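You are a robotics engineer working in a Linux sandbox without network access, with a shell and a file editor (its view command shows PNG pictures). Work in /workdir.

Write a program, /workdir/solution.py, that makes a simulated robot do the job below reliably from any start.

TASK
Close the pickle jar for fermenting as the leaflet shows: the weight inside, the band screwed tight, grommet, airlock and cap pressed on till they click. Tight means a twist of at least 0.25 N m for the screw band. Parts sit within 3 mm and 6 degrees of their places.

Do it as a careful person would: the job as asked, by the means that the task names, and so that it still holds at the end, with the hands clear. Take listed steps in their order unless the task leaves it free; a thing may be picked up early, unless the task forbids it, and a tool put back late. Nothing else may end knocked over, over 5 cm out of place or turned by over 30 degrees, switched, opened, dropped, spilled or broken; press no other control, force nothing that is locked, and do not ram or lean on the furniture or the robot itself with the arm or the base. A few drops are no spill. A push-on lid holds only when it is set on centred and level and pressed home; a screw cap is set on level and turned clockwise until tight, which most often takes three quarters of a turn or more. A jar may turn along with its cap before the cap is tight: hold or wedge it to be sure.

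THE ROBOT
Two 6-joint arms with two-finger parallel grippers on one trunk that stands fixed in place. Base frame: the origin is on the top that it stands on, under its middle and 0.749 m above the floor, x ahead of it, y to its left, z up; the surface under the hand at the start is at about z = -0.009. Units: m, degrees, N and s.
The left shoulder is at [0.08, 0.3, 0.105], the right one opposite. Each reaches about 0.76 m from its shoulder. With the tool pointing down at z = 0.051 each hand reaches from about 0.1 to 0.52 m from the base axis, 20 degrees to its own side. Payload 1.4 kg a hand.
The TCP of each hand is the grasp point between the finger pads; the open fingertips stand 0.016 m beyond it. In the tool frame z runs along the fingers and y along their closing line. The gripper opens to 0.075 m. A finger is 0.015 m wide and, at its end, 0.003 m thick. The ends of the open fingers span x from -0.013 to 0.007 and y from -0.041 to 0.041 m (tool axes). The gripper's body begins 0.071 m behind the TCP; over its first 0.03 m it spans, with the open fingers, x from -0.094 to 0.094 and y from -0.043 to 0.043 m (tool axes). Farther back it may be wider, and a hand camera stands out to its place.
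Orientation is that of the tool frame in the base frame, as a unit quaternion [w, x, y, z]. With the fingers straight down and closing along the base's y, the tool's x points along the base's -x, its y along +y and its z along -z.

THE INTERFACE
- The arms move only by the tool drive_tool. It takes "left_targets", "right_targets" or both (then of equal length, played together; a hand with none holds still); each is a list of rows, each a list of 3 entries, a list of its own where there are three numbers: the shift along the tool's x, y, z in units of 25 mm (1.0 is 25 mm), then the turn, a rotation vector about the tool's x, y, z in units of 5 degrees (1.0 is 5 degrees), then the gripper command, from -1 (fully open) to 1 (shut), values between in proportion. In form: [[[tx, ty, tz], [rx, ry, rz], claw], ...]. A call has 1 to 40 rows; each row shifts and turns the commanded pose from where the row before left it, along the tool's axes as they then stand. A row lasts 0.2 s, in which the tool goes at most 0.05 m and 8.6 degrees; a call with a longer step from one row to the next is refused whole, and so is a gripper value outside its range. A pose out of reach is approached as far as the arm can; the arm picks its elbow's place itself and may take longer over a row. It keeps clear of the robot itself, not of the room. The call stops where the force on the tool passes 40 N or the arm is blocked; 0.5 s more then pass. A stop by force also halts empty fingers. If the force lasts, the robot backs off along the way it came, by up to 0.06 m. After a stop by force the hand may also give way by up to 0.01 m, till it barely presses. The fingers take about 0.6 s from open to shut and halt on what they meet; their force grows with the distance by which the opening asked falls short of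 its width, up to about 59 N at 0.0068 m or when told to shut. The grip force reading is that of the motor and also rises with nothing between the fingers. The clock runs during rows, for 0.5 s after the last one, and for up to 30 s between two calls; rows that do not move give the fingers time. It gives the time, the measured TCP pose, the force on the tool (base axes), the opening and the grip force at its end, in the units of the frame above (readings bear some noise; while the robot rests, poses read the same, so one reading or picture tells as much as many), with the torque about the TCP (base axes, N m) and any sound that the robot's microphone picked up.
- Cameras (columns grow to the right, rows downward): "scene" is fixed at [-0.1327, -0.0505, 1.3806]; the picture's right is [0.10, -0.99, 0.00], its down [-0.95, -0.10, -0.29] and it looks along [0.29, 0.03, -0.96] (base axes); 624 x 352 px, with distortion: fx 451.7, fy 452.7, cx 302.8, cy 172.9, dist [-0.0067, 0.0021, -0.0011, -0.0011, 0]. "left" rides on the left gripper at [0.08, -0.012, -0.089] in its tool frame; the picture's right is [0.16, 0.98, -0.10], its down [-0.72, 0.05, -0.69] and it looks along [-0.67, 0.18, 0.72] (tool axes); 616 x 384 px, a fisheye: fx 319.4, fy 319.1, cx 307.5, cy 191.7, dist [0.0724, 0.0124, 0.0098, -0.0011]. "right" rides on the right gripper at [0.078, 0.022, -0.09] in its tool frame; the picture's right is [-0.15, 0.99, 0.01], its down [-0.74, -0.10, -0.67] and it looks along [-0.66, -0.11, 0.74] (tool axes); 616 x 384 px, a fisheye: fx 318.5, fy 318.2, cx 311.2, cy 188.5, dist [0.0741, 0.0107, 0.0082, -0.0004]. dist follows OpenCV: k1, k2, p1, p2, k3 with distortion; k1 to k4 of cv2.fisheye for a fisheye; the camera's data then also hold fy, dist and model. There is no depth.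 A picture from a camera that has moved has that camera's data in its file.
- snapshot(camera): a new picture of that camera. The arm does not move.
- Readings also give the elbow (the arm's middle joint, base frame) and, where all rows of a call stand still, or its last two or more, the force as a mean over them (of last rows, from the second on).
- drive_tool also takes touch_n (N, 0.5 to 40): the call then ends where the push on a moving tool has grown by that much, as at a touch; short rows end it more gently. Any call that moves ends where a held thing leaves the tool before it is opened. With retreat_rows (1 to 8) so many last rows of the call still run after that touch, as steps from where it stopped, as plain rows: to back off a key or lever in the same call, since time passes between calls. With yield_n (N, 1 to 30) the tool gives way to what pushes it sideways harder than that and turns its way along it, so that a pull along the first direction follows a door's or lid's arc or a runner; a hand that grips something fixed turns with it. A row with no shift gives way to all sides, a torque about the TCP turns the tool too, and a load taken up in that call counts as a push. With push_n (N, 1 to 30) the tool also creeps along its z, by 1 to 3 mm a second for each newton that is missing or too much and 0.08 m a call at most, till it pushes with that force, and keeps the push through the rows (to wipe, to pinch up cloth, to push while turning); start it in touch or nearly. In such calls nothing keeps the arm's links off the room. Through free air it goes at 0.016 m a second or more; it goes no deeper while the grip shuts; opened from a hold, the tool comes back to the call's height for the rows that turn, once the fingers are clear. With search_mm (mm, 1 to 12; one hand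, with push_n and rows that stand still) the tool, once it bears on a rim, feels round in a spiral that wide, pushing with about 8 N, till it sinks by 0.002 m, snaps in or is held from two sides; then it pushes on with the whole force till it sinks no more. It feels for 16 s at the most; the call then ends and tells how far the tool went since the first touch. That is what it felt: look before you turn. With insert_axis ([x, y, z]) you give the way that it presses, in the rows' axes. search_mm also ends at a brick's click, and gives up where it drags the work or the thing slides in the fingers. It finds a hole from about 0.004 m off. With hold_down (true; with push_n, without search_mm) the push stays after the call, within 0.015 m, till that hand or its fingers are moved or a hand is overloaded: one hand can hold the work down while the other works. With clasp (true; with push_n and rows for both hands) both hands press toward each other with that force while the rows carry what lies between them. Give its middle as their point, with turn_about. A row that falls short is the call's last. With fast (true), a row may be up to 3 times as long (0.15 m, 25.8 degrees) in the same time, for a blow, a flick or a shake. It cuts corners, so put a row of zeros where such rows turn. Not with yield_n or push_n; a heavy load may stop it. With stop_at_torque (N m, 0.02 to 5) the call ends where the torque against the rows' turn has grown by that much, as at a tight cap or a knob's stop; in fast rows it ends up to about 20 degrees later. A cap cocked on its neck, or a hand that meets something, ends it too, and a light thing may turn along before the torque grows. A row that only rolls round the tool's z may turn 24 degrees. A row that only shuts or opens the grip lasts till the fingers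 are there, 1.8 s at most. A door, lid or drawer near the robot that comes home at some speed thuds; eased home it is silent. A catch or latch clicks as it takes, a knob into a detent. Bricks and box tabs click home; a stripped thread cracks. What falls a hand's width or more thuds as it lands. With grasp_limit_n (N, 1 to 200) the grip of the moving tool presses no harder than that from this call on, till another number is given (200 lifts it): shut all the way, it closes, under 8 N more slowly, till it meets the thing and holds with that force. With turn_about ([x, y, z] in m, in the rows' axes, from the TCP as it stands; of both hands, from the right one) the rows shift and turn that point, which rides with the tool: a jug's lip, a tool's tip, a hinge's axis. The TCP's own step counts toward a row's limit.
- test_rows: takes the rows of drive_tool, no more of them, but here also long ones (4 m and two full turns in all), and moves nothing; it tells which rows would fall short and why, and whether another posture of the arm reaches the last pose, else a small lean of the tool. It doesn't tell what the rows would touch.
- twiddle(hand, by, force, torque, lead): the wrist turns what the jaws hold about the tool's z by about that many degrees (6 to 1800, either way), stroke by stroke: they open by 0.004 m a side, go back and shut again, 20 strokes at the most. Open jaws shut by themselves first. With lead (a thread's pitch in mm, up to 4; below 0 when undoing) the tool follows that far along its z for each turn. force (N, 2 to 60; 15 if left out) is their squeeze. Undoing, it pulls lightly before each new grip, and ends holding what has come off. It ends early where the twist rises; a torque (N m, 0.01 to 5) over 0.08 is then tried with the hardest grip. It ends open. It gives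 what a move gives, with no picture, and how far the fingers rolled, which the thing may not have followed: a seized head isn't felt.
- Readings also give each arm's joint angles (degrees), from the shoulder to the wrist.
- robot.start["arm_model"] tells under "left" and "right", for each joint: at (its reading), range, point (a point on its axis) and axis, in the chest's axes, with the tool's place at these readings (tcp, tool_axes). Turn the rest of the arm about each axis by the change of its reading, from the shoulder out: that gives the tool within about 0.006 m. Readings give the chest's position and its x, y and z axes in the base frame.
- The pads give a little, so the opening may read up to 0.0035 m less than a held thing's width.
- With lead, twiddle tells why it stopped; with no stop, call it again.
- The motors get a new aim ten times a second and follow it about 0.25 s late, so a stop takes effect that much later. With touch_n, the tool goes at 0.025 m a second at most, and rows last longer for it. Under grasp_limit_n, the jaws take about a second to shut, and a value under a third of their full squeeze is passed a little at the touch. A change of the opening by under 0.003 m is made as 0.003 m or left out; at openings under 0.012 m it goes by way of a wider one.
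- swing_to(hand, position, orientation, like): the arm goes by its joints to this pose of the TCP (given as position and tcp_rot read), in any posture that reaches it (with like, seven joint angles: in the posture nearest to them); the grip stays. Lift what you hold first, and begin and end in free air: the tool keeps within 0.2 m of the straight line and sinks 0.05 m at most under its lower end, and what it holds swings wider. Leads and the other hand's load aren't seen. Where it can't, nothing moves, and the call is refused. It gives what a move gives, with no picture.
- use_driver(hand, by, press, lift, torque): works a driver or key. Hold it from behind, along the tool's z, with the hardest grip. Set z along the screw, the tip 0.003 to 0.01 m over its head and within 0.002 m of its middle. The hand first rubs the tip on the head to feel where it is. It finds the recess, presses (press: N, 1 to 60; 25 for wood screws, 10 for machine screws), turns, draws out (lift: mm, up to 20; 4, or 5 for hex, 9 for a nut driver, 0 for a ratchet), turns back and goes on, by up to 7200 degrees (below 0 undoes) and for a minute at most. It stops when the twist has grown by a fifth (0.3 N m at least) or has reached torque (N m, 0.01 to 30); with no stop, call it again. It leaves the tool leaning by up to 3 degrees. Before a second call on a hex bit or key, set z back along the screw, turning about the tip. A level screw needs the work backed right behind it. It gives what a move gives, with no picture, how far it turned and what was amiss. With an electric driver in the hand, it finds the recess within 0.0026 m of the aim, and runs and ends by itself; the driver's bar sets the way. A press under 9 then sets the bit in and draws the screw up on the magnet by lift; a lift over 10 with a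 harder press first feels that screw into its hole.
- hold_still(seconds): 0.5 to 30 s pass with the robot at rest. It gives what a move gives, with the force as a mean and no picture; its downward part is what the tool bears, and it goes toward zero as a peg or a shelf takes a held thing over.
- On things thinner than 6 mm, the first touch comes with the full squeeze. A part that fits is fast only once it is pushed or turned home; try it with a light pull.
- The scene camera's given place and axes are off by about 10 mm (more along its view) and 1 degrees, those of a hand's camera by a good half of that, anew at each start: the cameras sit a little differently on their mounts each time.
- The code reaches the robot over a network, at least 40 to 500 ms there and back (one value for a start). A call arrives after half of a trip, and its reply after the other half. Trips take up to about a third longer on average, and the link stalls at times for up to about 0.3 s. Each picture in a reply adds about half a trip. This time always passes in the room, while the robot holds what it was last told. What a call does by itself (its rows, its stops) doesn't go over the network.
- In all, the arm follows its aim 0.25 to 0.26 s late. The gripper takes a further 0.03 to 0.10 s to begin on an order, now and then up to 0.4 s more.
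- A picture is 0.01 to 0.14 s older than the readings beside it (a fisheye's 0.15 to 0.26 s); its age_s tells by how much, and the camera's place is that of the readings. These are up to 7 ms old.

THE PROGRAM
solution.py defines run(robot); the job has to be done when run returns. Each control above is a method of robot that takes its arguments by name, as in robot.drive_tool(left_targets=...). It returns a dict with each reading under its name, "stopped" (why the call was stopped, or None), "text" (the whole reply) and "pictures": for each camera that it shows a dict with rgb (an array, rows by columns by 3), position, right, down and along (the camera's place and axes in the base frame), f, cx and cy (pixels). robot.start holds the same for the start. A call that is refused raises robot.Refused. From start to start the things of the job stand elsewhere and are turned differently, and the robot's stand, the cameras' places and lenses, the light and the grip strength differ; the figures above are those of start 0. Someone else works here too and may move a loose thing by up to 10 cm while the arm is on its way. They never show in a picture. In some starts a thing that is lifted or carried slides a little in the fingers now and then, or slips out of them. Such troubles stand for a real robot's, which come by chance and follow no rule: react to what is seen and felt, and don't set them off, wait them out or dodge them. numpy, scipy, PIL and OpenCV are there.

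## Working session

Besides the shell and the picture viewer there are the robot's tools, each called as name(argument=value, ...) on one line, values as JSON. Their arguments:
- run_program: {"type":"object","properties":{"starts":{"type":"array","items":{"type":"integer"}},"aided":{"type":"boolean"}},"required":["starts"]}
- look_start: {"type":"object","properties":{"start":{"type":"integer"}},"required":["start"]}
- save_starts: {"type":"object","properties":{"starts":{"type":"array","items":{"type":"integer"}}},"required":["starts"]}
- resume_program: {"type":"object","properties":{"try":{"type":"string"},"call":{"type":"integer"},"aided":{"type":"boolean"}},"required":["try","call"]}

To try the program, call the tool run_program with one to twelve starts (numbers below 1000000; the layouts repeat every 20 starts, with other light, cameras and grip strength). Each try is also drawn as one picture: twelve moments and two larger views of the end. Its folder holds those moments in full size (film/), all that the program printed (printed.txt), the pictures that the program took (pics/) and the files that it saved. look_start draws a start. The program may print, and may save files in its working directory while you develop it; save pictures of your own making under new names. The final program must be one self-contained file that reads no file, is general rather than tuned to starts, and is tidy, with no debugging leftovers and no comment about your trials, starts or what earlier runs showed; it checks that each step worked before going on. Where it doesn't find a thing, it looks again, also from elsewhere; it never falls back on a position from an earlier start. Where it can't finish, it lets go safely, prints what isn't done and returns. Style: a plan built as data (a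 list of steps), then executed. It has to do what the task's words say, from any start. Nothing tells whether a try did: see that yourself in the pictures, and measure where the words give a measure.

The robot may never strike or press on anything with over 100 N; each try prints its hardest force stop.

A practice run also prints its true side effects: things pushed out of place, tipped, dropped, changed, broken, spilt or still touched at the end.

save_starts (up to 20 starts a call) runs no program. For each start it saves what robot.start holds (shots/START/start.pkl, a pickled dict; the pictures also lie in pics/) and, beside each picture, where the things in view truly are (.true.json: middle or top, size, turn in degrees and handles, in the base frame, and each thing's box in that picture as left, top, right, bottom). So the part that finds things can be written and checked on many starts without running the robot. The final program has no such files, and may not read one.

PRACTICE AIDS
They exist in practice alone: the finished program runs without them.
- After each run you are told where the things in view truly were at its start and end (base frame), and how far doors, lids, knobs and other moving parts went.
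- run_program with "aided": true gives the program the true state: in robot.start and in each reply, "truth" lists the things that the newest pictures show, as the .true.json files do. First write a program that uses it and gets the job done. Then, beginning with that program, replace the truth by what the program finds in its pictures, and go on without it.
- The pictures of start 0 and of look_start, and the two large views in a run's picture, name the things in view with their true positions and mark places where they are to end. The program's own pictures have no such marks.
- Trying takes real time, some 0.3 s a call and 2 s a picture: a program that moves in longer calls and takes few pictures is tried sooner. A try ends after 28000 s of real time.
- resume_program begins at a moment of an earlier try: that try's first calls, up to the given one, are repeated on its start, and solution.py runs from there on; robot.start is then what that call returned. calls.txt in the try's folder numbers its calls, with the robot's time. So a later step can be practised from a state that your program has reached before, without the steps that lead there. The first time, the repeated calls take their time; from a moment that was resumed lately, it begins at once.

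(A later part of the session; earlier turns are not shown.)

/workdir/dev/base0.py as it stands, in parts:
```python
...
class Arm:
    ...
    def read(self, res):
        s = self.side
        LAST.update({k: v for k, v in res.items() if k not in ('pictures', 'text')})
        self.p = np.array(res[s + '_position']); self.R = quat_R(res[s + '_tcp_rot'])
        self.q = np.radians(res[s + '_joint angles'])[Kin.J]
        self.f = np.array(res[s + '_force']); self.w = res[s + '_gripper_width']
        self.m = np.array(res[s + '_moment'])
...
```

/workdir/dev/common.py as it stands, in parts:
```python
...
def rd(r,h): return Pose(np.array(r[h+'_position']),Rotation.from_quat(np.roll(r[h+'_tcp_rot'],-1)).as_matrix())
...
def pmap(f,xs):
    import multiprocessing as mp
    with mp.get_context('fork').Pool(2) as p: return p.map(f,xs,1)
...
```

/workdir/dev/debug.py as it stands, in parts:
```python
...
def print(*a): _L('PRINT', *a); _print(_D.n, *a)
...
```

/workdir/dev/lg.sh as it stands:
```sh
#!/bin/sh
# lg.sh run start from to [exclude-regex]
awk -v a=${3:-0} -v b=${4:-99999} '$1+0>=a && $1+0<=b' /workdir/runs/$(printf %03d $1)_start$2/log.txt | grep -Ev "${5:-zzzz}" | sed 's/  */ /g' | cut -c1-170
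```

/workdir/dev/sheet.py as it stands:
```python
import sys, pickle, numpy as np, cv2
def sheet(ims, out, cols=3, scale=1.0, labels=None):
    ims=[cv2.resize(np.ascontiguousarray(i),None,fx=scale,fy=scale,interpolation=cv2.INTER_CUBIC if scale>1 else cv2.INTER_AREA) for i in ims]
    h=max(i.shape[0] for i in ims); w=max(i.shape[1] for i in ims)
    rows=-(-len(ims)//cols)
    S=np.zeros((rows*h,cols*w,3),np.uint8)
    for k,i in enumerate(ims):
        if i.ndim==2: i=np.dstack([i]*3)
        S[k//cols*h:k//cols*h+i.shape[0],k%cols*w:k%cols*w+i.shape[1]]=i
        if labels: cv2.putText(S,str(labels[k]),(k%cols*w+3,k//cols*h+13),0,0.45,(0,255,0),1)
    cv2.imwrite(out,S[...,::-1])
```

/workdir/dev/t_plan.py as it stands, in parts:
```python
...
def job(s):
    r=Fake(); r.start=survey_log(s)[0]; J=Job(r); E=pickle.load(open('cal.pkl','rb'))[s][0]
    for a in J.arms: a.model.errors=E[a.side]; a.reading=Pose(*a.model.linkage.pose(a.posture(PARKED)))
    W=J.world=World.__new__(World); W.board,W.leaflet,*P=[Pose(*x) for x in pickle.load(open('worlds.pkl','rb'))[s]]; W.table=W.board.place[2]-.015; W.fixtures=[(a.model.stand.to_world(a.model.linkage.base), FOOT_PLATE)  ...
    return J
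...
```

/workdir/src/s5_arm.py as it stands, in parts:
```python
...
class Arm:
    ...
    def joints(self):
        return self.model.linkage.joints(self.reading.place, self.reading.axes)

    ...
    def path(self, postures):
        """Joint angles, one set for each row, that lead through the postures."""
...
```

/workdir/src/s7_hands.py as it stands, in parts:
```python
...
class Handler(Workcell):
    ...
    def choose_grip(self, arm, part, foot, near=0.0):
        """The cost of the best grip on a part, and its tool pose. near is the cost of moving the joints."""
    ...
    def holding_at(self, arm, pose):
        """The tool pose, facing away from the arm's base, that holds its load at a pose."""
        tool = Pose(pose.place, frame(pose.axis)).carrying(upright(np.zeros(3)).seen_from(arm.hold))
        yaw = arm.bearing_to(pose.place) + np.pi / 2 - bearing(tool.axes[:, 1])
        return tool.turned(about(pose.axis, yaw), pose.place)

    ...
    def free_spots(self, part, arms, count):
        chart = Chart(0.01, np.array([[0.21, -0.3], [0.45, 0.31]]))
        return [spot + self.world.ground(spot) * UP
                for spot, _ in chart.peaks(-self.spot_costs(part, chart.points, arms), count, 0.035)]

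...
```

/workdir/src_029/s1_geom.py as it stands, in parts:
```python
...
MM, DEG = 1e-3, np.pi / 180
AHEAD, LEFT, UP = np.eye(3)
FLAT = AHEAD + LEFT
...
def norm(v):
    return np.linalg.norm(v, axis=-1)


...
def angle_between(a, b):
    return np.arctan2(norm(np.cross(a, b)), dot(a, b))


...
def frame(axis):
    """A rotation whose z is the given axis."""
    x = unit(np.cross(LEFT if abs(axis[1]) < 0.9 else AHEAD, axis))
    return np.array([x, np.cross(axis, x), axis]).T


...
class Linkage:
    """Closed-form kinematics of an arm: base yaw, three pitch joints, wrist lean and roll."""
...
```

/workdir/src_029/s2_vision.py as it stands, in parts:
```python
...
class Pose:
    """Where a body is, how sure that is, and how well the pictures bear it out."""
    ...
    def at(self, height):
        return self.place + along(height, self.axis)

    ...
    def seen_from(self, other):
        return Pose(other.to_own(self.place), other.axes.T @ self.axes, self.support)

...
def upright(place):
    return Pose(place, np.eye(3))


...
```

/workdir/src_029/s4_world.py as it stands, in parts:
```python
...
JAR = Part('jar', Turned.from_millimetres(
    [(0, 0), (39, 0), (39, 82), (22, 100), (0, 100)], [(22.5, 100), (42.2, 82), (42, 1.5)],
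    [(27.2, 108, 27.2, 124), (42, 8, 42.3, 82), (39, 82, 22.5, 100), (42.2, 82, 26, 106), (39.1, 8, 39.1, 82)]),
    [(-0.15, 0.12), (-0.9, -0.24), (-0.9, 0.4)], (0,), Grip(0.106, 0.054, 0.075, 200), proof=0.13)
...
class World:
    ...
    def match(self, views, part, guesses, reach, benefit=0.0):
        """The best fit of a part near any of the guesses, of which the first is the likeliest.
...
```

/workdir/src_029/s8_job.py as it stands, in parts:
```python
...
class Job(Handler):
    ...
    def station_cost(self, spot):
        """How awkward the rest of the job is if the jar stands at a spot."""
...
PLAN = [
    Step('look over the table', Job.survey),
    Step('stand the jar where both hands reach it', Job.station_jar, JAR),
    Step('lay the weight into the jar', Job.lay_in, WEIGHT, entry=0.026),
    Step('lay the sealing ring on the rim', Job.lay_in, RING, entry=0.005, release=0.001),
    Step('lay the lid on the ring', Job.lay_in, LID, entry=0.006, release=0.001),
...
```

```bash
cd /workdir/dev && ./lg.sh 31 213 27 58 '^ *[0-9]+ +[lr] n[0-9]|blend' | cut -c1-150; echo; ./lg.sh 31 213 385 766 '^ *[0-9]+ +[lr] n[0-9]|sight |blend|lower \(|head pan' | cut -c1-130
```

```text
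 27 note jar True s0.40 (275 160 68) t0.4 T(285 157 69) t0
 27 note screw band True s0.72 (301 382 19) t0.4 T(314 378 17) t0
 27 note vented lid True s0.73 (135 210 13) t0.6 T(147 208 12) t0
 27 note sealing ring True s0.65 (357 150 12) t1.1 T(368 146 11) t0
 27 note airlock cap True s0.50 (382 -7 14) t0.6 T(391 -10 13) t0
 27 note airlock float True s0.56 (190 -113 8) t0.3 T(200 -115 7) t0
 27 note glass weight True s0.50 (189 38 19) t0.5 T(200 36 19) t0
 27 note grommet True s0.63 (368 288 15) t1.1 T(380 284 14) t0
 27 note airlock True s0.26 (323 48 42) t0.4 T(333 45 41) t0
 27 === stand the jar where both hands reach it t=64.5
 27 take
 27 grip left cost 3.3 q(-32 103 -102 22 -0 -3) pitch 22
 27 grip right cost 5.4 q(66 59 -52 31 0 -1) pitch 32
 29 note jar True s0.28 (276 158 73) t1.3 T(285 157 69) t0
 29 weigh 8.2 -> (276.4 158.1 9.6)
 29 grip left cost 4.0 q(-32 102 -100 21 -1 -3) pitch 22
 39 sight check_hold ['l'] r42 s0.31 d(-3.2 1.6 0.4) ax(-5.9 3.2) sd(0.6 0.3 1.1)
 39 hold jar (4.9 -0.2 -2.5) ax(-13.5 -0.2)
 39 set_down
 43 lower (10, 0.006)
 53 LOWERED -3.1 T(299 -126 54) t0
 53 let_go
 58 note jar True s0.28 (290 -130 58) t0.4 T(299 -126 54) t0
 58 weigh -6.8 -> (290.2 -130.9 -5.0)
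 58 === lay the weight into the jar t=146.8
 58 present
 58 take
 58 grip left cost 3.4 q(-62 93 -115 46 -1 -3) pitch 24
 58 grip right cost 1.7 q(70 69 -84 31 -1 2) pitch 10

 385 like 0.84
 385 INSPECT vented lid True me(-0.2 -0.2 0.1) t0.3 T(0 0 1) t0
 385 === screw the band tight t=678.6
 385 present
 385 take
 385 grip left cost 3.3 q(18 99 -121 44 -2 2) pitch 22
 385 grip right cost inf q(72 15 0 -13 9 -109) pitch 10
 388 note screw band True s0.73 (304 382 19) t0.4 T(314 378 17) t0
 388 weigh 8.2 -> (303.8 382.2 8.7)
 388 grip left cost 4.3 q(18 99 -121 45 -2 2) pitch 22
 396 LOWERED 0.5 
 396 weigh 9.2 -> (303.6 382.2 9.2)
 405 hold screw band (0.0 0.2 0.4) ax(-21.1 0.2)
 407 hold screw band (-0.4 0.1 -0.3) ax(-20.4 0.2)
 407 SEAT screw band own mid(-2.5 2.4 41.5) t2.5 T(-2 2 40) t2 y77/-132
 409 watch right True q(84 137 -102 -1 -34 46) d0.31
 413 hold screw band (-0.2 0.0 0.0) ax(-21.3 0.4)
 413 SEAT screw band own mid(0.3 -0.7 23.9) t0.8 T(0 0 24) t1 y77/-132
 414 SEAT screw band side mid(6.1 0.8 24.3) t0.8 T(0 0 24) t1 y77/-132
 414 PRESENTED screw band l p21 me(0.6 -1.1 25.3) T(0 0 24) t1 y77/-132
 425 LOWERED 1.1 T(0 0 7) t0 y77/-132
 426 hold screw band (-0.2 0.2 0.2) ax(-20.9 0.1)
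 427 twist
 437 twist
 456 twist
 474 twist
 495 twist
 510 twist
 524 twist
 541 twist
 558 twist
 574 twist
 584 ! drive_tool {'stopped': 'stopped in row 11 (left hand): the torque grew by the amount asked; the commanded pose is now the m
 585 twist
 595 let_go
 601 inspect
 603 watch left True q(-61 63 -42 7 -2 -2) d0.19
 604 like 0.87
 604 watch right False q(-45 114 -78 -1 -0 -0) d0.32
 604 INSPECT screw band True me(1.4 -0.6 0.1) t0.1 T(0 0 1) t0 y-130/-139
 604 === press the grommet into the lid t=1064.5
 604 present
 604 take
 604 grip left cost 3.2 q(-3 88 -111 47 1 -3) pitch 22
 604 grip right cost inf q(64 16 0 -14 8 -116) pitch 10
 607 note grommet True s0.66 (367 288 18) t2.1 T(380 284 14) t0
 607 weigh 8.2 -> (369.1 287.6 8.9)
 607 grip left cost 3.8 q(-3 87 -110 45 0 -3) pitch 22
 616 LOWERED 0.6 
 616 weigh 9.5 -> (368.5 287.6 9.5)
 628 hold grommet (-0.1 0.0 0.9) ax(-21.4 0.2)
 630 hold grommet (-0.1 0.0 0.9) ax(-21.4 0.2)
 630 SEAT grommet own mid(-3.5 -0.2 23.2) t1.7 T(-3 -1 25) t2
 631 watch right False q(-95 80 -29 -4 -0 -0) d0.53
 634 hold grommet (-0.2 -0.2 0.5) ax(-20.4 0.2)
 634 SEAT grommet own mid(0.5 -0.2 10.7) t1.1 T(1 -1 12) t1
 634 PRESENTED grommet l p22 me(-0.4 1.3 13.1) T(1 -1 12) t1
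 644 LOWERED 5.3 T(2 -2 6) t0
 651 LOWERED 6.0 T(4 -3 6) t1
 663 LOWERED 0.7 T(2 -2 6) t2
 664 hold grommet (0.3 -0.2 1.6) ax(-20.4 0.2)
 681 LOWERED -10.6 T(2 -1 6) t4
 684 hold grommet (0.3 -0.2 1.6) ax(-20.4 0.2)
 694 LOWERED 1.4 T(2 -1 6) t1
 705 LOWERED 1.9 T(3 -3 6) t1
 721 LOWERED -1.9 T(0 0 2) t0
 722 hold grommet (0.3 -0.2 1.6) ax(-20.4 0.2)
 742 LOWERED -15.2 T(0 -1 2) t4
 745 hold grommet (-2.2 0.1 -1.9) ax(-16.7 0.1)
 745 let_go
 748 push_home
 764 ! drive_tool {'heard': 'snap'}
 764 LOWERED -2.4 
 766 === press the airlock into the grommet t=1291.6
 766 present
 766 take
 766 grip left cost 4.0 q(-43 81 -98 44 -2 1) pitch 26
 766 grip right cost 2.0 q(54 53 -55 18 -1 1) pitch 10
```

```bash
cd /workdir/dev && cat t_plan.py; cat t31.py | head -40; ls ../runs | sed 's/_start.*//' | uniq -c | tail -12; ls ../runs | grep -E '^02[4-8]|^03' | tr '\n' ' '; sed -n '/class Linkage/,/^class ArmModel/p' ../src/s*.py
```

```text
exec(open('common.py').read())
class Fake:
    class Refused(Exception): pass
def world(s):
    global calibrate,spot_board
    M,V,T,b,G=calibrated(s); calibrate=lambda v,x:b; spot_board=lambda v:0; V=V[:11]
    W=World(V)
    for p in PARTS: W.note(p,W.search(V,p))
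    return [(x.place,x.axes) for x in [W.board,W.leaflet]+[W.poses[p] for p in PARTS]]
def job(s):
    r=Fake(); r.start=survey_log(s)[0]; J=Job(r); E=pickle.load(open('cal.pkl','rb'))[s][0]
    for a in J.arms: a.model.errors=E[a.side]; a.reading=Pose(*a.model.linkage.pose(a.posture(PARKED)))
    W=J.world=World.__new__(World); W.board,W.leaflet,*P=[Pose(*x) for x in pickle.load(open('worlds.pkl','rb'))[s]]; W.table=W.board.place[2]-.015; W.fixtures=[(a.model.stand.to_world(a.model.linkage.base), FOOT_PLATE) for a in J.arms]+list(MAST); W.poses=dict(zip(PARTS,P)); W.fitted=[]
    return J
def one(s):
    J=job(s); W=J.world; t0=time.time(); out=[f'{s}']
    def take(p,foot=None,leeway=24):
        c,tool,a=min(((*J.choose_grip(a,p,foot),a) for a in J.arms),key=lambda x:x[0]); nm=p.name.split()[-1][:2]
        if c>min(16,J.fetch_cost(p,foot))+leeway: out.append(nm+':NONE'); return None
        o=J.other(a); J.park=lambda x,p=PARKED: setattr(x,"reading",Pose(*x.model.linkage.pose(x.posture(p)))); J.park(a); J.make_way(a,a.model.joints(tool))
        q=a.model.joints(tool); ok=J.route(a,a.model.joints(a.within_reach(tool.shifted(-.045*tool.axis)))) is not None
        h=W.poses.pop(p).seen_from(tool); a.load=p; a.hold=Pose(h.place,frame(h.axis)); a.width=p.grip.width
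        out.append(f"{nm}:{a.side[0]}{np.arctan2(-h.axis[0],-h.axis[2])/DEG:.0f}"+(f'/c{c:.0f}' if c>7 else '')+('' if ok else '!ROUTE')); return a
    J.take=take; J.berth=float(os.environ.get("B",J.berth)); J.travel=lambda a,g: J.route(a,g) is None and out.append('!ROUTE2')
    for a in J.arms: a.settle=a.lower=lambda *x:0
    def let_go(a,t):
        P=t.carrying(a.hold); out.append(f'->{(P.place[:2]*100).round()}t{angle_between(P.axis,UP)/DEG:.0f}'.replace('.','')); W.poses[a.load]=W.resting(a.load.shape,P.at(a.load.shape.middle),UP if P.axis[2]>.9 else unit(P.axis*FLAT)); a.load=None
    J.let_go=let_go; J.examine=lambda *a:True
    try:
        out.append(str((W.poses[JAR].place[:2]*100).round()).replace('.','')); J.station_jar()
        for st in PLAN[2:]:
            a=J.fetch(st.part,W.poses[JAR].at(st.part.seat+st.entry+.006)); a.load=None; W.fitted.append(st.part)
    except Setback as e: out.append('SETBACK '+str(e))
    print(*out,'%.0fs'%(time.time()-t0),flush=True)
if __name__=='__main__':
    if not os.path.exists('worlds.pkl'): pickle.dump(pmap(world,range(20)),open('worlds.pkl','wb'))
    pmap(one,[int(a) for a in sys.argv[1:]] or range(20))
exec(open('common.py').read())
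R=Replay(30,204)
for n in (437,471,495,518,590):
    R.at(n); J=R.job; W=J.world; arm=[a for a in J.arms if a.load][0]; t0=time.time()
    J.travel=lambda a,g: J.route(a,g) is None and print('!ROUTE2')
    arm.settle=arm.lower=lambda *x:0
    def let_go(a,t):
        P=t.carrying(a.hold); print(n,(P.place*1e3).round(),'tilt',angle_between(P.axis,UP)/DEG,(a.model.joints(t)/DEG).round(),'%.1fs'%(time.time()-t0))
    J.let_go=let_go; J.set_down(arm)
R=Replay(30,207); R.at(223); J=R.job; W=J.world; arm=J.arms[1]; W.fitted.append(LID); W.poses.pop(LID,None)
c,t=J.choose_grip(arm,BAND,W.poses[JAR].at(PLAN[5].clearance)); arm.opening=.075
for q in (arm.model.joints(t),arm.model.joints(t.shifted(-.025*t.axis)),arm.model.joints(t.shifted(-.045*t.axis)),J.standoff(arm,BAND,t)): print(c,(arm.model.pose(q).place-t.place)*1e3,J.room(arm,q[None],ignore=[BAND],alone=True,low=True)*1e3)
     12 020
      1 021
     12 022
      1 023
     12 024
      1 025
      1 026
     12 027
     12 028
     12 029
      3 030
     12 031
024_start80 024_start82 024_start84 024_start85 024_start86 024_start87 024_start90 024_start91 024_start93 024_start94 024_start95 024_start97 025_start95 026_start95 027_start102 027_start114 027_start115 027_start117 027_start81 027_start83 027_start88 027_start89 027_start92 027_start96 027_start98 027_start99 028_start120 028_start121 028_start123 028_start125 028_start127 028_start128 028_start130 028_start131 028_start134 028_start137 028_start138 028_start139 030_start204 030_start207 030_start209 031_start201 031_start212 031_start213 031_start214 031_start215 031_start216 031_start217 031_start218 031_start219 031_start224 031_start227 031_start244 class Linkage:
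    """Closed-form kinematics of an arm: base yaw, three pitch joints, wrist lean and roll."""

    def __init__(self, model, chest):
        used = [0, 1, 3, 4, 5, 6]
        points, axes = np.array(model['point'])[used] + chest, np.array(model['axis'])[used]
        tcp, tool = np.array(model['tcp']) + chest, squared_up(np.array(model['tool_axes']).T)
        wrist = points[5] + axes[5] * dot(points[4] - points[5], axes[5])
        self.base = points[0] * FLAT
        plane = np.array([unit((wrist - self.base) * FLAT), UP]).T
        chain = (np.vstack([points[1:4], wrist]) - self.base) @ plane
        self.shoulder, self.lengths = chain[0], norm(np.diff(chain, axis=0))
        self.wrist = (wrist - tcp) @ tool
        q = self.joints(tcp, tool)
        inward = -heading(q[0] + np.pi / 2)
        own_axes = np.array([UP, inward, inward, inward, np.cross(inward, tool[:, 2]), tool[:, 2]])
        travel = np.radians(np.array(model['range']) - np.array(model['at'])[:, None])[used]
        self.limits = np.sort(q[:, None] + np.sign(dot(own_axes, axes))[:, None] * travel) + [DEG, -DEG]
        self.limits[2, 1] = min(self.limits[2, 1], -12 * DEG)

    def joints(self, position, axes):
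        """Joint angles for tool poses; a pose out of reach gives an elbow beyond its limit."""
        upper, fore, link = self.lengths
        wrist = position + axes @ self.wrist - self.base
        yaw = bearing(wrist)
        local = about(UP, -yaw) @ axes
        pitch = np.arctan2(local[..., 0, 2], -local[..., 2, 2])
        out = norm(wrist * FLAT) - link * np.sin(pitch) - self.shoulder[0]
        up = wrist[..., 2] + link * np.cos(pitch) - self.shoulder[1]
        stretch = (out ** 2 + up ** 2 - upper ** 2 - fore ** 2) / (2 * upper * fore)
        elbow = -np.arccos(np.clip(stretch, -1, 1))
        shoulder = np.arctan2(up, out) - np.arctan2(fore * np.sin(elbow), upper + fore * np.cos(elbow))
        return np.stack([yaw, shoulder, elbow, pitch - shoulder - elbow,
                         np.arcsin(np.clip(local[..., 1, 2], -1, 1)),
                         np.arctan2(local[..., 1, 0], local[..., 1, 1])], -1)

    def skeleton(self, q):
        """Places of shoulder, elbow, wrist pitch joint and wrist centre."""
        out = heading(q[..., 0])
        slopes = np.cumsum(q[..., 1:4], -1) - [0, 0, np.pi / 2]
        points = [self.base + self.shoulder[0] * out + self.shoulder[1] * UP]
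        for i, length in enumerate(self.lengths):
            points.append(points[-1] + length * (along(np.cos(slopes[..., i]), out)
                                                 + along(np.sin(slopes[..., i]), UP)))
        return points

    def pose(self, q):
        axes = hand_axes(q[..., 0], q[..., 1:4].sum(-1), q[..., 4], q[..., 5])
        return self.skeleton(q)[-1] - axes @ self.wrist, axes

# ---------------------------------------------------------------- pictures

def blurred(image, sigma):
    return cv2.GaussianBlur(np.asarray(image, np.float32), (0, 0), sigma)


def sample(image, pixels, mode=cv2.INTER_LINEAR):
    """Values of an image at fractional pixels, zero outside it."""
    flat = np.asarray(pixels, np.float32).reshape(-1, 2)
    padded = np.vstack([flat, np.zeros((1024 - len(flat) % 1024, 2), np.float32)]).reshape(-1, 1024, 2)
    values = cv2.remap(image, padded, None, mode).reshape((-1,) + image.shape[2:])
    return values[:len(flat)].reshape(np.shape(pixels)[:-1] + image.shape[2:])


def grain_of(image):
    """Edge direction as a doubled angle, near unit length on edges of any contrast."""
    smooth = blurred(image, 0.55)
    gx = cv2.Sobel(smooth, cv2.CV_32F, 1, 0, scale=1 / 8)
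    gy = cv2.Sobel(smooth, cv2.CV_32F, 0, 1, scale=1 / 8)
    energy = dot(gx, gx) + dot(gy, gy)
    level = cv2.dilate(energy, np.ones((3, 3))) + 4 * np.median(energy) + 2
    return np.dstack([dot(gx, gx) - dot(gy, gy), 2 * dot(gx, gy)]) / level[..., None]


def oddness_of(image):
    """How much each pixel differs from what lies far round it, from 0 to 1."""
    return np.tanh(norm(image - cv2.medianBlur(image.astype(np.uint8), 41)) / 15)


class View:
    """A picture with its lens and the best known pose of its camera."""

    def __init__(self, picture, source=None):
        self.image = blurred(picture['rgb'], 0.6)
        self.given = Pose(np.array(picture['position'], float),
                          squared_up(np.array([picture['right'], picture['down'], picture['along']]).T))
        self.source, self.arms = source, []
        self.place()
        self.focus = np.array([picture['f'], picture.get('fy', picture['f'])])
        self.centre = np.array([picture['cx'], picture['cy']])
        self.bend = np.array(picture.get('dist', np.zeros(5)), float)
        self.fisheye = picture.get('model') == 'fisheye'
        self.clear = np.zeros(self.image.shape[:2], np.float32)
        self.clear[3:-3, 3:-3] = 1
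        red, green, blue = levels = np.moveaxis(np.log(blurred(self.image, 0.6) + 8), -1, 0)
        self.tones = np.dstack([red - green, blue - green, levels.max(0)])
        self.warmth = blurred(red - blue, 1.0)
        self.grain = grain_of(self.image)
        self.soft_grain = blurred(self.grain, 1.5)

    def place(self):
        camera = self.source.camera(self.given) if self.source else self.given
        self.eye, self.axes = camera.place, camera.axes

    def project(self, points):
        x, y, z = np.moveaxis((points - self.eye) @ self.axes, -1, 0)
        k = self.bend
        if self.fisheye:
            radius = np.hypot(x, y) + 1e-12
            angle = np.arctan2(radius, z)
            s = np.minimum(angle ** 2, 2.5)
            scale = angle * (1 + s * (k[0] + s * (k[1] + s * (k[2] + s * k[3])))) / radius
            return np.stack([x * scale, y * scale], -1) * self.focus + self.centre
        x, y = np.clip([x, y] / np.maximum(z, MM), -2, 2)
        s = x * x + y * y
        scale = 1 + s * (k[0] + s * (k[1] + s * k[4])) + 2 * k[2] * y + 2 * k[3] * x
        return np.stack([x * scale + k[3] * s, y * scale + k[2] * s], -1) * self.focus + self.centre

    def pixel_size(self, point):
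        return norm(point - self.eye) / self.focus[0]

    def sees(self, points):
        return sample(self.clear, self.project(points))

    def without(self, *bodies):
        """This view with what convex bodies take up of it masked; each body is given by its corners."""
        view = copy(self)
        view.clear = self.clear.copy()
        share = np.linspace(0, 1, 7)[:, None, None, None]
        for corners in bodies:
            points = (corners[:, None] * share + corners * (1 - share)).reshape(-1, 3)
            points = points[unit(points - self.eye) @ self.axes[:, 2] > 0.2]
            if len(points):
                hull = cv2.convexHull(self.project(points).round().astype(np.int32))
                cv2.fillConvexPoly(view.clear, hull, 0)
                cv2.polylines(view.clear, [hull], True, 0, 4)
        return view

    def likeness(self, pixels, colour):
        """How well the picture at these pixels lies within a range of colours, from 0 to 1."""
        tones = sample(self.tones, pixels) - self.source.cast
        low, high = np.array(colour).T
        return np.clip(0.5 + np.minimum(tones - low, high - tones) / [0.05, 0.08, 0.15], 0, 1).prod(-1)

    def trace(self, points, tangents):
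        """Pixels and picture normals of edge points."""
        pixels = self.project(points)
        return pixels, unit(self.project(points + 1e-4 * tangents) - pixels)[..., ::-1] * [-1, 1]

    def agreement(self, pixels, normals, soft=False):
        """How well the picture's edges agree with the given ones, from -1 to 1 for each point."""
        x, y = np.moveaxis(normals, -1, 0)
        grain = sample(self.soft_grain if soft else self.grain, pixels)
        return (grain[..., 0] * (x * x - y * y) + grain[..., 1] * 2 * x * y) * sample(self.clear, pixels)

    def nearest_edges(self, pixels, normals, reach):
        """Offsets along the normals to the likeliest edges within reach pixels, and their weights."""
        steps = np.arange(-reach - 1.5, reach + 1.6, 0.5)
        lines = pixels[:, None] + steps[:, None] * normals[:, None]
        sideways = along([-1.5, 0, 1.5], np.ones(2))[:, None, None] * normals[:, None, ::-1] * [-1, 1]
        profile = sample(self.image, lines + sideways, cv2.INTER_CUBIC).mean(0)
        slope, steps = norm(profile[:, 2:] - profile[:, :-2]), steps[2:-2]
        middle = slope[:, 1:-1]
        peaks = (middle >= slope[:, :-2]) & (middle > slope[:, 2:]) & (sample(self.clear, lines[:, 2:-2]) > 0.9)
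        merit = peaks * middle / (middle + 10) * np.exp(-(steps / reach) ** 2)
        rows, best = np.arange(len(pixels)), merit.argmax(1)
        before, top, after = (slope[rows, best + i] for i in range(3))
        offsets = steps[best] + 0.25 * np.clip((before - after) / np.minimum(before - 2 * top + after, -1e-6), -1, 1)
        return offsets, (merit[rows, best] > 0) * top ** 2 / (top ** 2 + 25)


# ---------------------------------------------------------------- fitting shapes to pictures

@dataclass
class Pose:
    """Where a body is, how sure that is, and how well the pictures bear it out."""
    place: np.ndarray
    axes: np.ndarray
    support: float = 0.0
    doubt: np.ndarray = None

    @property
    def axis(self):
        return self.axes[..., 2]

    def at(self, height):
        return self.place + along(height, self.axis)

    def to_world(self, points):
        return self.place + points @ self.axes.T

    def to_own(self, points):
        return (points - self.place) @ self.axes

    def carrying(self, other):
        return Pose(self.to_world(other.place), self.axes @ other.axes, other.support)

    def seen_from(self, other):
        return Pose(other.to_own(self.place), other.axes.T @ self.axes, self.support)

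    def shifted(self, shift):
        return Pose(self.place + shift, self.axes, self.support)

    def turned(self, rotation, centre):
        return Pose(centre + apply(rotation, self.place - centre), rotation @ self.axes, self.support)

    def __getitem__(self, index):
        """One or several out of an array of poses."""
        return Pose(self.place[index], self.axes[index])


def upright(place):
    return Pose(place, np.eye(3))


class Wire:
    """A rigid set of straight edges."""

    def __init__(self, segments, gap):
        points, tangents = [], []
        for a, b in np.asarray(segments):
            share = np.linspace(0, 1, int(norm(b - a) / gap) + 2)[1:-1, None]
            points.append(a + share * (b - a))
            tangents.append(unit(b - a) + 0 * share)
        self.points, self.tangents = np.vstack(points), np.vstack(tangents)

    def edges(self, view, pose):
        return pose.to_world(self.points), self.tangents @ pose.axes.T


class Turned:
    """A body of revolution. Its sections, rims and walls are made of (radius, height) pairs."""

    def __init__(self, sections, rims, walls):
        self.sections, self.rims, self.walls = sections, rims, walls
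        corners = np.vstack([*sections, rims, *walls])
        self.radius, self.height = corners.max(0)
        self.middle = (corners[:, 1].min() + self.height) / 2
        self.toppling = np.arctan2(corners[corners[:, 1] < corners[:, 1].min() + MM, 0].max(), self.middle)
        self.solid = np.zeros((2000, 450), np.uint8)
        for section in sections:
            cv2.fillPoly(self.solid, [np.round(section * 1e4 + [0, 10]).astype(np.int32)], 1)
        self.solid = cv2.erode(self.solid, np.ones((5, 5), np.uint8))
        outer = corners[cv2.convexHull(np.vstack([corners, corners * [-1, 1]]).astype(np.float32),
                                       returnPoints=False).ravel() % len(corners)]
        self.hull = np.vstack([radius * heading(np.arange(16) * np.pi / 8) + height * UP
                               for radius, height in np.unique(outer, axis=0)])
        inner = np.argwhere(self.solid)
        heights, radii = (inner[np.linspace(0, len(inner) - 1, 60).astype(int)] - [10, 0]).T * 1e-4
        self.core = along(radii, heading(np.arange(60) * 2.4)) + along(heights, UP)

    @classmethod
    def from_millimetres(cls, section, rims, walls):
        return cls([np.array(section) * MM], np.array(rims) * MM, np.reshape(walls, (-1, 2, 2)) * MM)

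    def distance(self, points):
        """Signed distance to the cylinders that enclose the body's pieces."""
        across = np.stack([norm(points[..., :2]), points[..., 2]], -1)
        bounds = [(piece[:, 1].min(), *piece.max(0)) for piece in [*self.sections, *self.walls]]
        return np.min([box_distance(across - [0, (low + high) / 2], [radius, (high - low) / 2])
                       for low, radius, high in bounds], 0)

    def hidden(self, points, eye):
        way = points[:, None] + unit(eye - points)[:, None] * np.arange(0.5, 70, 0.8)[:, None] * MM
        rows = np.clip(way[..., 2] * 1e4 + 10.5, 0, 1999).astype(int)
        columns = np.minimum(np.hypot(way[..., 0], way[..., 1]) * 1e4 + 0.5, 449).astype(int)
        return self.solid[rows, columns].any(1)

    def edges(self, view, pose):
        """Points and tangents, a few pixels apart, on the rims and outlines that the view can see."""
        eye = pose.to_own(view.eye)
        step = 3 * min(view.pixel_size(pose.at(np.array([0, self.height]))))
        points, tangents = [], []
        for radius, height in self.rims:
            angles = np.linspace(0, 2 * np.pi, int(np.clip(2 * np.pi * radius / step, 8, 150)), endpoint=False)
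            points.append(radius * heading(angles) + height * UP)
            tangents.append(heading(angles + np.pi / 2))
        for (r0, z0), (r1, z1) in self.walls:
            grazing = (r0 + (r1 - r0) * (eye[2] - z0) / (z1 - z0)) / (norm(eye * FLAT) + 1e-9)
            count = max(1, int(np.hypot(r1 - r0, z1 - z0) / step))
            share = (np.arange(count) + 0.5)[:, None] / count
            for side in (1, -1) if abs(grazing) < 1 else ():
                out = heading(bearing(eye) + side * np.arccos(grazing))
                run = (r1 - r0) * out + (z1 - z0) * UP
                points.append(r0 * out + z0 * UP + share * run)
                tangents.append(unit(run) + 0 * share)
        points, tangents = np.vstack(points), np.vstack(tangents)
        shown = ~self.hidden(points, eye)
        return pose.to_world(points[shown]), tangents[shown] @ pose.axes.T


def tally(view, shape, pose):
    """For each edge point of a shape: how well a view shows it, how well it could, its weight and its direction.

    Points that fall on the same pixels share one weight.
    """
    pixels, normals = view.trace(*shape.edges(view, pose))
    weights = 1 / np.maximum(0, 1 - cdist(pixels, pixels) / 3).sum(1)
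    return (weights * view.agreement(pixels, normals), weights * sample(view.clear, pixels), weights,
            np.exp(2j * bearing(normals)))


def support(views, shape, pose):
    """The share of a shape's unhidden edges that the pictures show, less what one direction alone adds."""
    found, shown, weights, directions = zip(*(tally(view, shape, pose) for view in views))
    total = 1 + sum(max(s.sum(), 0.3 * w.sum()) for s, w in zip(shown, weights))
    share = sum(map(np.sum, found)) / total
    return share - sum(abs((f - share * s) @ d) for f, s, d in zip(found, shown, directions)) / total


def extent(views, shape, pose):
    """How many of a shape's edge points the pictures could show."""
    return sum(tally(view, shape, pose)[1].sum() for view in views)


def evidence(views, shape, pose):
    """How many of the pictures' edge points a shape explains, less a share of those that it expects."""
    return sum(tally(view, shape, pose)[0].sum() for view in views) - 0.35 * extent(views, shape, pose)


def hollowness(views, shape, pose):
    """How much more unevenly lit than a plain face a shape's foot is; views count by how squarely they face it."""
    circles = pose.to_world(along([[0.3], [0.5], [0.7], [0.85]], shape.radius * heading(np.arange(24) * np.pi / 12)))
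    return sum((sample(view.tones, view.project(circles))[..., 2].std() - 0.17)
               * max(0, -unit(pose.to_own(view.eye))[2]) for view in views if view.sees(circles).min() > 0.9)


def fit(views, shape, guess, shift=0.01, tilt=4 * DEG, reaches=(4, 3, 2, 2, 2), pivot=0.0):
    """Pulls a shape onto the edges in the pictures.

    It may stray from the guess by about shift and tilt (one number, or one for each of its own
    axes), turning about the point at height pivot on its axis.
    """
    own = np.kron(np.eye(2), guess.axes)
    prior = own @ np.diag(np.r_[np.ones(3) * shift, np.ones(3) * tilt] ** -2.0) @ own.T
    pose = guess
    for reach in reaches:
        centre = pose.at(pivot)
        stiffness = prior.copy()
        pull = prior @ np.r_[guess.at(pivot) - centre, turn_vector(guess.axes @ pose.axes.T)]
        for view in views:
            points, tangents = shape.edges(view, pose)
            pixels, normals = view.trace(points, tangents)
            offsets, weights = view.nearest_edges(pixels, normals, reach)
            weights = weights / (1 + (offsets / (0.3 * reach)) ** 2)
            slide = dot(view.project(points + 1e-5 * np.eye(3)[:, None]) - pixels, normals).T / 1e-5
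            rates = np.hstack([slide, np.cross(points - centre, slide)])
            stiffness += rates.T @ (rates * weights[:, None])
            pull += rates.T @ (weights * offsets)
        step = np.linalg.solve(stiffness, pull)
        axes = turn(step[3:]) @ pose.axes
        pose = Pose(centre + step[:3] - pivot * axes[:, 2], axes)
    return Pose(pose.place, pose.axes, support(views, shape, pose), np.linalg.inv(stiffness))


def best_shifts(views, shape, pose, shifts, count=3):
    """The few distinct shifts of a pose at which its edges agree best with the pictures."""
    scores, total, marks = np.zeros(len(shifts)), 1, []
    for view in views:
        points, tangents = (values[::2 + len(values) // 300] for values in shape.edges(view, pose))
        normals = view.trace(points, tangents)[1]
        scores += view.agreement(view.project(points + shifts[:, None]), normals, soft=True).sum(1)
        total += len(points)
        marks.append(view.project(pose.place + shifts))
    marks, found = np.hstack(marks), []
    while len(found) < count and scores.max() > -np.inf:
        best = scores.argmax()
        found.append(Pose(pose.place + shifts[best], pose.axes, scores[best] / total))
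        scores[norm(marks - marks[best]) < 4] = -np.inf
    return found


def best_of(poses):
    return max(poses, key=lambda pose: pose.support)


def scatter(direction, lengthwise, across=0.0):
    """The covariance of an error that has one size along a direction and another across it."""
    return across ** 2 * np.eye(3) + (lengthwise ** 2 - across ** 2) * np.outer(direction, direction)


def depth_doubt(view, shape, point):
    """The covariance of a place that is judged by how large a shape looks in one view."""
    ray = point - view.eye
    return scatter(unit(ray), 0.25 * MM * norm(ray) / shape.radius) + scatter(UP, MM, 0.1 * MM)


def sight(view, shape, guesses, reach, tilt, pivot):
    """The best fit of a shape in one view, within reach of the guesses, of which the first is the likeliest."""
    centre = guesses[0].at(pivot)
    ray, step = centre - view.eye, max(1.5 * view.pixel_size(centre), reach / 15)
    steps, depths = spread(reach, step), spread(reach, step * norm(ray) / shape.radius)
    shifts = grid(steps, steps, depths) @ frame(unit(ray)).T
    starts = [start for guess in guesses for start in best_shifts([view], shape, guess, shifts, 2)]
    first, *others = (fit([view], shape, start, 3 * MM, tilt, (3, 2, 2, 2), pivot)
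                      for start in guesses[:1] + sorted(starts, key=lambda pose: -pose.support)[:3])
    seen = max([first] + others, key=lambda pose: pose.support * (1 if pose is first else 0.9)
               - min(0.06, angle_between(pose.axis, guesses[0].axis)))
    seen.doubt[:3, :3] += depth_doubt(view, shape, centre)
    return seen


def blend(estimates):
    """The likeliest vector, given (vector, covariance) pairs."""
    weights = [np.linalg.inv(covariance) for _, covariance in estimates]
    return np.linalg.solve(sum(weights), sum(weight @ vector for weight, (vector, _) in zip(weights, estimates)))


# A finger in the tool's axes, in millimetres, with y counted outward from its pad.
FINGER_OUTLINE = np.array([(-49.0, 2.17, -32.0), (-7.36, -0.09, 15.26), (5.84, 0.59, 17.3),
                           (5.4, 3.17, 14.9), (5.62, 7.64, -11.28), (5.73, 22.98, -48.3)]) * MM
FINGER_SECTIONS = np.array([[(x, y, z) for x in (front, back) for y in (0, thick)] for z, front, back, thick in (
    (16, -7.5, 6, 3), (-11, -31, 7, 7.7), (-49, -64, 9, 24), (-66, -70, 13, 28))]) * MM


def on_finger(points, side, opening):
    return points * [1, side, 1] + side * opening / 2 * LEFT


def camera_mount(view, tool, opening):
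    """Where a hand's camera truly sits in the tool's axes, from the outline of the fingers in a view."""
    outlines = [on_finger(FINGER_OUTLINE, side, opening)[::-side] for side in (1, -1)]
    fingers = Wire([pair for line in outlines for pair in zip(line, line[1:])], 3 * MM)
    points, tangents = fingers.edges(view, tool)
    normals = view.trace(points, tangents)[1]
    shade = np.log(blurred(view.image.max(2), 1.2) + 10)
    shifts = grid(spread(13, 0.8), spread(13, 0.8), spread(20, 2.5)) @ view.axes.T * MM
    pixels = view.project(points + shifts[:, None])
    contrast = np.tanh(3 * (sample(shade, pixels + 2.5 * normals) - sample(shade, pixels - 2.5 * normals)))
    scores = (contrast + view.agreement(pixels, normals, soft=True)).mean(1)
    seen = fit([view], fingers, Pose(tool.place + shifts[scores.argmax()], tool.axes), 4 * MM, 0.6 * DEG)
    return Pose(view.eye, view.axes, seen.support).seen_from(seen)


# ---------------------------------------------------------------- calibration

BOARD_SIZE = np.array([0.480, 0.280, 0.015])
WORK_AREA = np.array([[-0.16, -0.56], [0.72, 0.56]])
CUBE = grid([-1, 1], [-1, 1], [-1, 1])
PALM = grid([-0.090, 0.020], [-0.094, 0.094], [-0.100, -0.066])


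class Chart:
    """A regular grid over the table top; its maps are indexed by x, then y."""

    def __init__(self, cell, area=WORK_AREA):
        self.cell = cell
        xs, ys = (np.arange(low, high, cell) for low, high in area.T)
        self.points = grid(xs, ys, [0]).reshape(len(xs), len(ys), 3).astype(np.float32)

    def offsets(self, reach):
        steps = spread(reach, self.cell)
        return grid(steps, steps, [0]).reshape(len(steps), len(steps), 3)

    def peaks(self, scores, count, apart):
        scores, points = scores.ravel().copy(), self.points.reshape(-1, 3)
        for _ in range(count):
            best = scores.argmax()
            yield points[best].astype(float), float(scores[best])
            scores[norm(points - points[best]) < apart] = -np.inf


def filtered(values, kernel):
    return cv2.filter2D(values.astype(np.float32), -1, kernel.astype(np.float32), borderType=cv2.BORDER_CONSTANT)


class FixedCamera:
    """The scene camera, with the errors of its given place and axes."""
    SPREAD = np.repeat([12 * MM, DEG], 3)

    def __init__(self):
        self.errors, self.cast = np.zeros(6), np.zeros(3)

    def camera(self, given):
        return Pose(given.place + self.errors[:3], turn(self.errors[3:]) @ given.axes)


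class ArmModel:
```

```bash
cd /workdir/dev && cat > t32.py <<'EOF'
exec(open('common.py').read())
import re
rows=[]
for d in sorted(glob.glob('/workdir/runs/0[23]*_start*')):
    run=int(d.split('/')[-1][:3])
    if run<22 or not os.path.exists(d+'/looks.pkl'): continue
    rec=pickle.load(open(d+'/rec.pkl','rb')); st=rec[0][2]
    if 'arm_model' not in st: continue
    K={h:Linkage(st['arm_model'][h],np.array(st['chest position'])) for h in('left','right')}
    L=open(d+'/log.txt').read().split('\n'); cur=None
    for i,l in enumerate(L):
        m=re.match(r' *(\d+) +PRESENTED (.*) ([lr]) p(\d+)',l)
        if m:
            n=int(m[1]); h={'l':'left','r':'right'}[m[3]]
            k=n
            while h+'_position' not in rec[k][2]: k-=1
            p=rd(rec[k][2],h); q=K[h].joints(p.place,p.axes)/DEG
            taps=0; sb=0; w=any('watch' in x and 'True' in x for x in L[max(0,i-60):i] if int(x[:4] if x[:4].strip().isdigit() else 0)>n-16)
            for x in L[i+1:]:
                if 'LOWERED' in x: taps+=1
                if 'PRINT Setback' in x: sb=1;break
                if '===' in x or 'PRESENTED' in x or 'PRINT' in x: break
            rows.append((m[2],q[2],int(m[4]),taps,sb,norm((p.place-K[h].base)*FLAT),w,d.split('/')[-1]))
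for lo,hi in((-130,-85),(-85,-75),(-75,-65),(-65,-55),(-55,-45),(-45,-35),(-35,-25),(-25,0)):
    print(lo,hi,end=' ')
    for p in PLAN[2:]:
        r=[x for x in rows if x[0]==p.part.name and lo<=x[1]<hi]
        print(f"{p.part.name.split()[-1][:4]} n{len(r)} t{np.mean([x[3] for x in r]) if r else 0:.1f} s{sum(x[4] for x in r)} |",end=' ')
    r=[x for x in rows if lo<=x[1]<hi]
    print('reach %.2f'%np.mean([x[5] for x in r]), 'watched %.2f'%np.mean([x[6] for x in r]))
EOF
python t32.py 2>&1 | tail
```

```text
-130 -85 weig n5 t1.2 s0 | ring n2 t1.0 s0 | lid n2 t1.0 s0 | band n5 t1.2 s0 | grom n2 t2.0 s0 | airl n9 t2.8 s8 | floa n0 t0.0 s0 | cap n1 t2.0 s0 | reach 0.32 watched 0.92
-85 -75 weig n10 t1.0 s0 | ring n12 t1.3 s1 | lid n10 t1.0 s0 | band n6 t1.0 s0 | grom n8 t2.0 s0 | airl n6 t3.3 s0 | floa n5 t1.0 s0 | cap n1 t2.0 s0 | reach 0.29 watched 1.00
-75 -65 weig n10 t1.0 s0 | ring n16 t1.0 s0 | lid n12 t1.0 s0 | band n22 t1.0 s0 | grom n13 t2.1 s0 | airl n11 t2.0 s0 | floa n12 t1.0 s0 | cap n11 t2.0 s0 | reach 0.31 watched 1.00
-65 -55 weig n21 t1.0 s1 | ring n14 t1.0 s1 | lid n15 t1.0 s0 | band n10 t1.0 s0 | grom n19 t2.1 s0 | airl n10 t2.0 s0 | floa n15 t1.0 s1 | cap n3 t2.0 s0 | reach 0.34 watched 0.99
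-55 -45 weig n12 t1.0 s0 | ring n14 t1.6 s1 | lid n17 t1.0 s0 | band n8 t1.1 s0 | grom n14 t4.1 s3 | airl n18 t2.0 s0 | floa n17 t1.0 s0 | cap n23 t2.1 s0 | reach 0.38 watched 0.93
-45 -35 weig n1 t1.0 s0 | ring n5 t1.0 s0 | lid n2 t1.0 s0 | band n6 t1.0 s1 | grom n4 t2.2 s0 | airl n8 t2.0 s0 | floa n7 t1.0 s0 | cap n13 t2.0 s0 | reach 0.41 watched 0.87
-35 -25 weig n3 t1.0 s0 | ring n0 t0.0 s0 | lid n4 t0.8 s1 | band n4 t2.0 s1 | grom n2 t1.5 s1 | airl n4 t2.0 s0 | floa n1 t1.0 s0 | cap n4 t2.0 s0 | reach 0.45 watched 0.36
-25 0 weig n0 t0.0 s0 | ring n1 t1.0 s0 | lid n0 t0.0 s0 | band n1 t1.0 s0 | grom n1 t9.0 s0 | airl n0 t0.0 s0 | floa n1 t1.0 s0 | cap n2 t1.5 s1 | reach 0.48 watched 0.33
```

```bash
cd /workdir/dev && cat > t33.py <<'EOF'
exec(open('t_plan.py').read().split("def one")[0])
def one(s):
    J=job(s); W=J.world; jar=W.poses[JAR]; spots=[jar.place]+J.free_spots(JAR,J.arms,8)
    c=np.array([J.station_cost(x) for x in spots]); c2=c.copy(); c2[0]-=1.6
    out=f'{s:2d} '+' '.join(f"{'H' if i==0 else ''}({spots[i][0]*100:.0f},{spots[i][1]*100:.0f}):{c[i]:.1f}" for i in np.argsort(c2)[:4])
    W.poses[JAR]=upright(spots[c2.argmin()]); out+=' | '
    for st in PLAN[2:]:
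        p=st.part; foot=W.poses[JAR].at(st.clearance)
        cost,tool,a=min(((*J.choose_grip(a,p,foot),a) for a in J.arms),key=lambda x:x[0])
        if np.isfinite(cost):
            h=W.poses[p].seen_from(tool); a.hold=Pose(h.place,frame(h.axis)); t=J.holding_at(a,upright(foot)); q=a.model.joints(t)
            out+=f"{p.name.split()[-1][:2]}:{a.side[0]}{angle_between(t.axis,-UP)/DEG:.0f}/{q[2]/DEG:.0f} "
        else: out+=f"{p.name.split()[-1][:2]}:- "
    return out
if __name__=='__main__': print('\n'.join(pmap(one,[int(a) for a in sys.argv[1:]] or range(20))))
EOF
time python t33.py
```

```text
 0 H(30,16):35.3 (30,16):35.2 (29,12):37.6 (29,-17):40.5 | we:- ri:l10/-81 li:l10/-80 ba:l10/-79 gr:l10/-79 ai:l12/-73 fl:l28/-77 ca:l18/-72 
 1 (25,6):22.9 (27,3):24.4 (27,9):24.6 (25,0):25.0 | we:l10/-70 ri:l10/-72 li:l10/-71 ba:l10/-70 gr:l10/-69 ai:l16/-68 fl:r26/-39 ca:r24/-43 
 2 (28,5):35.5 (27,1):36.2 (28,9):36.6 (31,7):37.6 | we:l10/-63 ri:l10/-65 li:l10/-64 ba:l38/-97 gr:r16/-41 ai:r20/-39 fl:r28/-39 ca:r24/-38 
 3 (26,7):28.2 (23,5):30.3 (28,4):30.6 (32,2):32.0 | we:l12/-71 ri:l10/-71 li:r16/-42 ba:l10/-69 gr:l10/-68 ai:r22/-42 fl:r28/-37 ca:r24/-36 
 4 (24,2):42.3 (28,4):44.0 (27,0):44.0 (24,-2):44.9 | we:l10/-62 ri:l10/-64 li:r12/-56 ba:l12/-65 gr:l10/-61 ai:r16/-51 fl:- ca:r22/-53 
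 5 (31,2):35.9 (28,0):36.7 (25,-2):38.9 (35,2):40.0 | we:l12/-50 ri:l10/-49 li:- ba:l28/-75 gr:l12/-49 ai:r20/-43 fl:l24/-45 ca:r24/-43 
 6 (33,12):39.7 (39,3):41.1 (39,9):41.6 (29,13):41.7 | we:l14/-66 ri:l12/-66 li:r36/-55 ba:l14/-66 gr:l14/-66 ai:l20/-66 fl:l26/-61 ca:l26/-67 
 7 (24,0):41.8 (25,4):42.3 (23,7):44.7 (27,7):47.7 | we:r18/-70 ri:l10/-60 li:- ba:r36/-93 gr:l10/-57 ai:l16/-58 fl:r26/-59 ca:r20/-56 
 8 (25,18):35.1 (29,17):37.7 (26,14):38.1 (34,13):39.8 | we:l10/-88 ri:l10/-90 li:l14/-92 ba:l10/-88 gr:r30/-23 ai:l24/-91 fl:l24/-79 ca:r38/-27 
 9 (27,8):28.4 (25,11):30.1 (29,11):32.2 (24,5):32.6 | we:l12/-71 ri:r16/-39 li:l10/-70 ba:l12/-71 gr:l12/-70 ai:r22/-37 fl:r28/-33 ca:r26/-37 
10 H(22,4):35.6 (25,6):34.8 (22,4):35.5 (23,9):36.7 | we:- ri:r16/-57 li:l10/-70 ba:l10/-68 gr:l10/-68 ai:r18/-47 fl:r26/-46 ca:r22/-46 
11 (25,11):26.7 (27,14):27.9 (27,8):28.6 (22,8):35.6 | we:l10/-78 ri:l10/-80 li:l10/-79 ba:l10/-78 gr:l10/-77 ai:l16/-75 fl:l24/-71 ca:l20/-72 
12 (28,-4):28.6 (28,0):29.8 (26,-7):30.4 H(30,-9):33.8 | we:l18/-50 ri:l14/-45 li:l14/-44 ba:l16/-46 gr:l16/-46 ai:r18/-59 fl:r26/-57 ca:r22/-57 
13 (29,-13):35.8 (33,-13):36.9 (26,-15):38.1 (30,-17):39.0 | we:r10/-80 ri:l22/-22 li:r38/-110 ba:l24/-26 gr:l24/-25 ai:r10/-72 fl:r26/-77 ca:r14/-70 
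14 (29,0):28.8 (31,3):30.0 (33,0):30.4 (27,9):30.9 | we:r36/-87 ri:l10/-51 li:l12/-53 ba:l32/-82 gr:r12/-51 ai:r18/-52 fl:r24/-47 ca:r22/-51 
15 (28,4):27.9 (30,7):31.3 (27,9):32.5 (29,0):32.7 | we:l12/-62 ri:l18/-73 li:l10/-61 ba:l12/-62 gr:r14/-44 ai:r20/-46 fl:r28/-46 ca:r22/-41 
16 (31,0):33.7 (33,3):34.0 (28,3):34.1 (36,5):36.9 | we:r38/-86 ri:l14/-50 li:l16/-52 ba:l16/-51 gr:r16/-52 ai:r22/-53 fl:l28/-48 ca:r24/-49 
17 (28,0):26.6 H(28,-4):29.6 (27,-4):29.4 (31,-2):31.3 | we:r12/-53 ri:l12/-53 li:r12/-55 ba:l14/-53 gr:r12/-53 ai:r18/-53 fl:r24/-48 ca:r22/-52 
18 (25,-9):28.6 (27,-12):32.7 (27,-6):33.6 (33,14):37.3 | we:l20/-38 ri:r10/-77 li:r10/-76 ba:l20/-38 gr:r10/-75 ai:r14/-71 fl:r24/-69 ca:r20/-70 
19 (21,-3):27.4 H(20,-5):29.1 (23,0):27.6 (29,9):28.1 | we:l12/-54 ri:l10/-53 li:l12/-56 ba:l12/-54 gr:l12/-53 ai:r16/-65 fl:l26/-52 ca:r20/-63 
real	6m39.019s
user	12m39.089s
sys	0m3.651s
```

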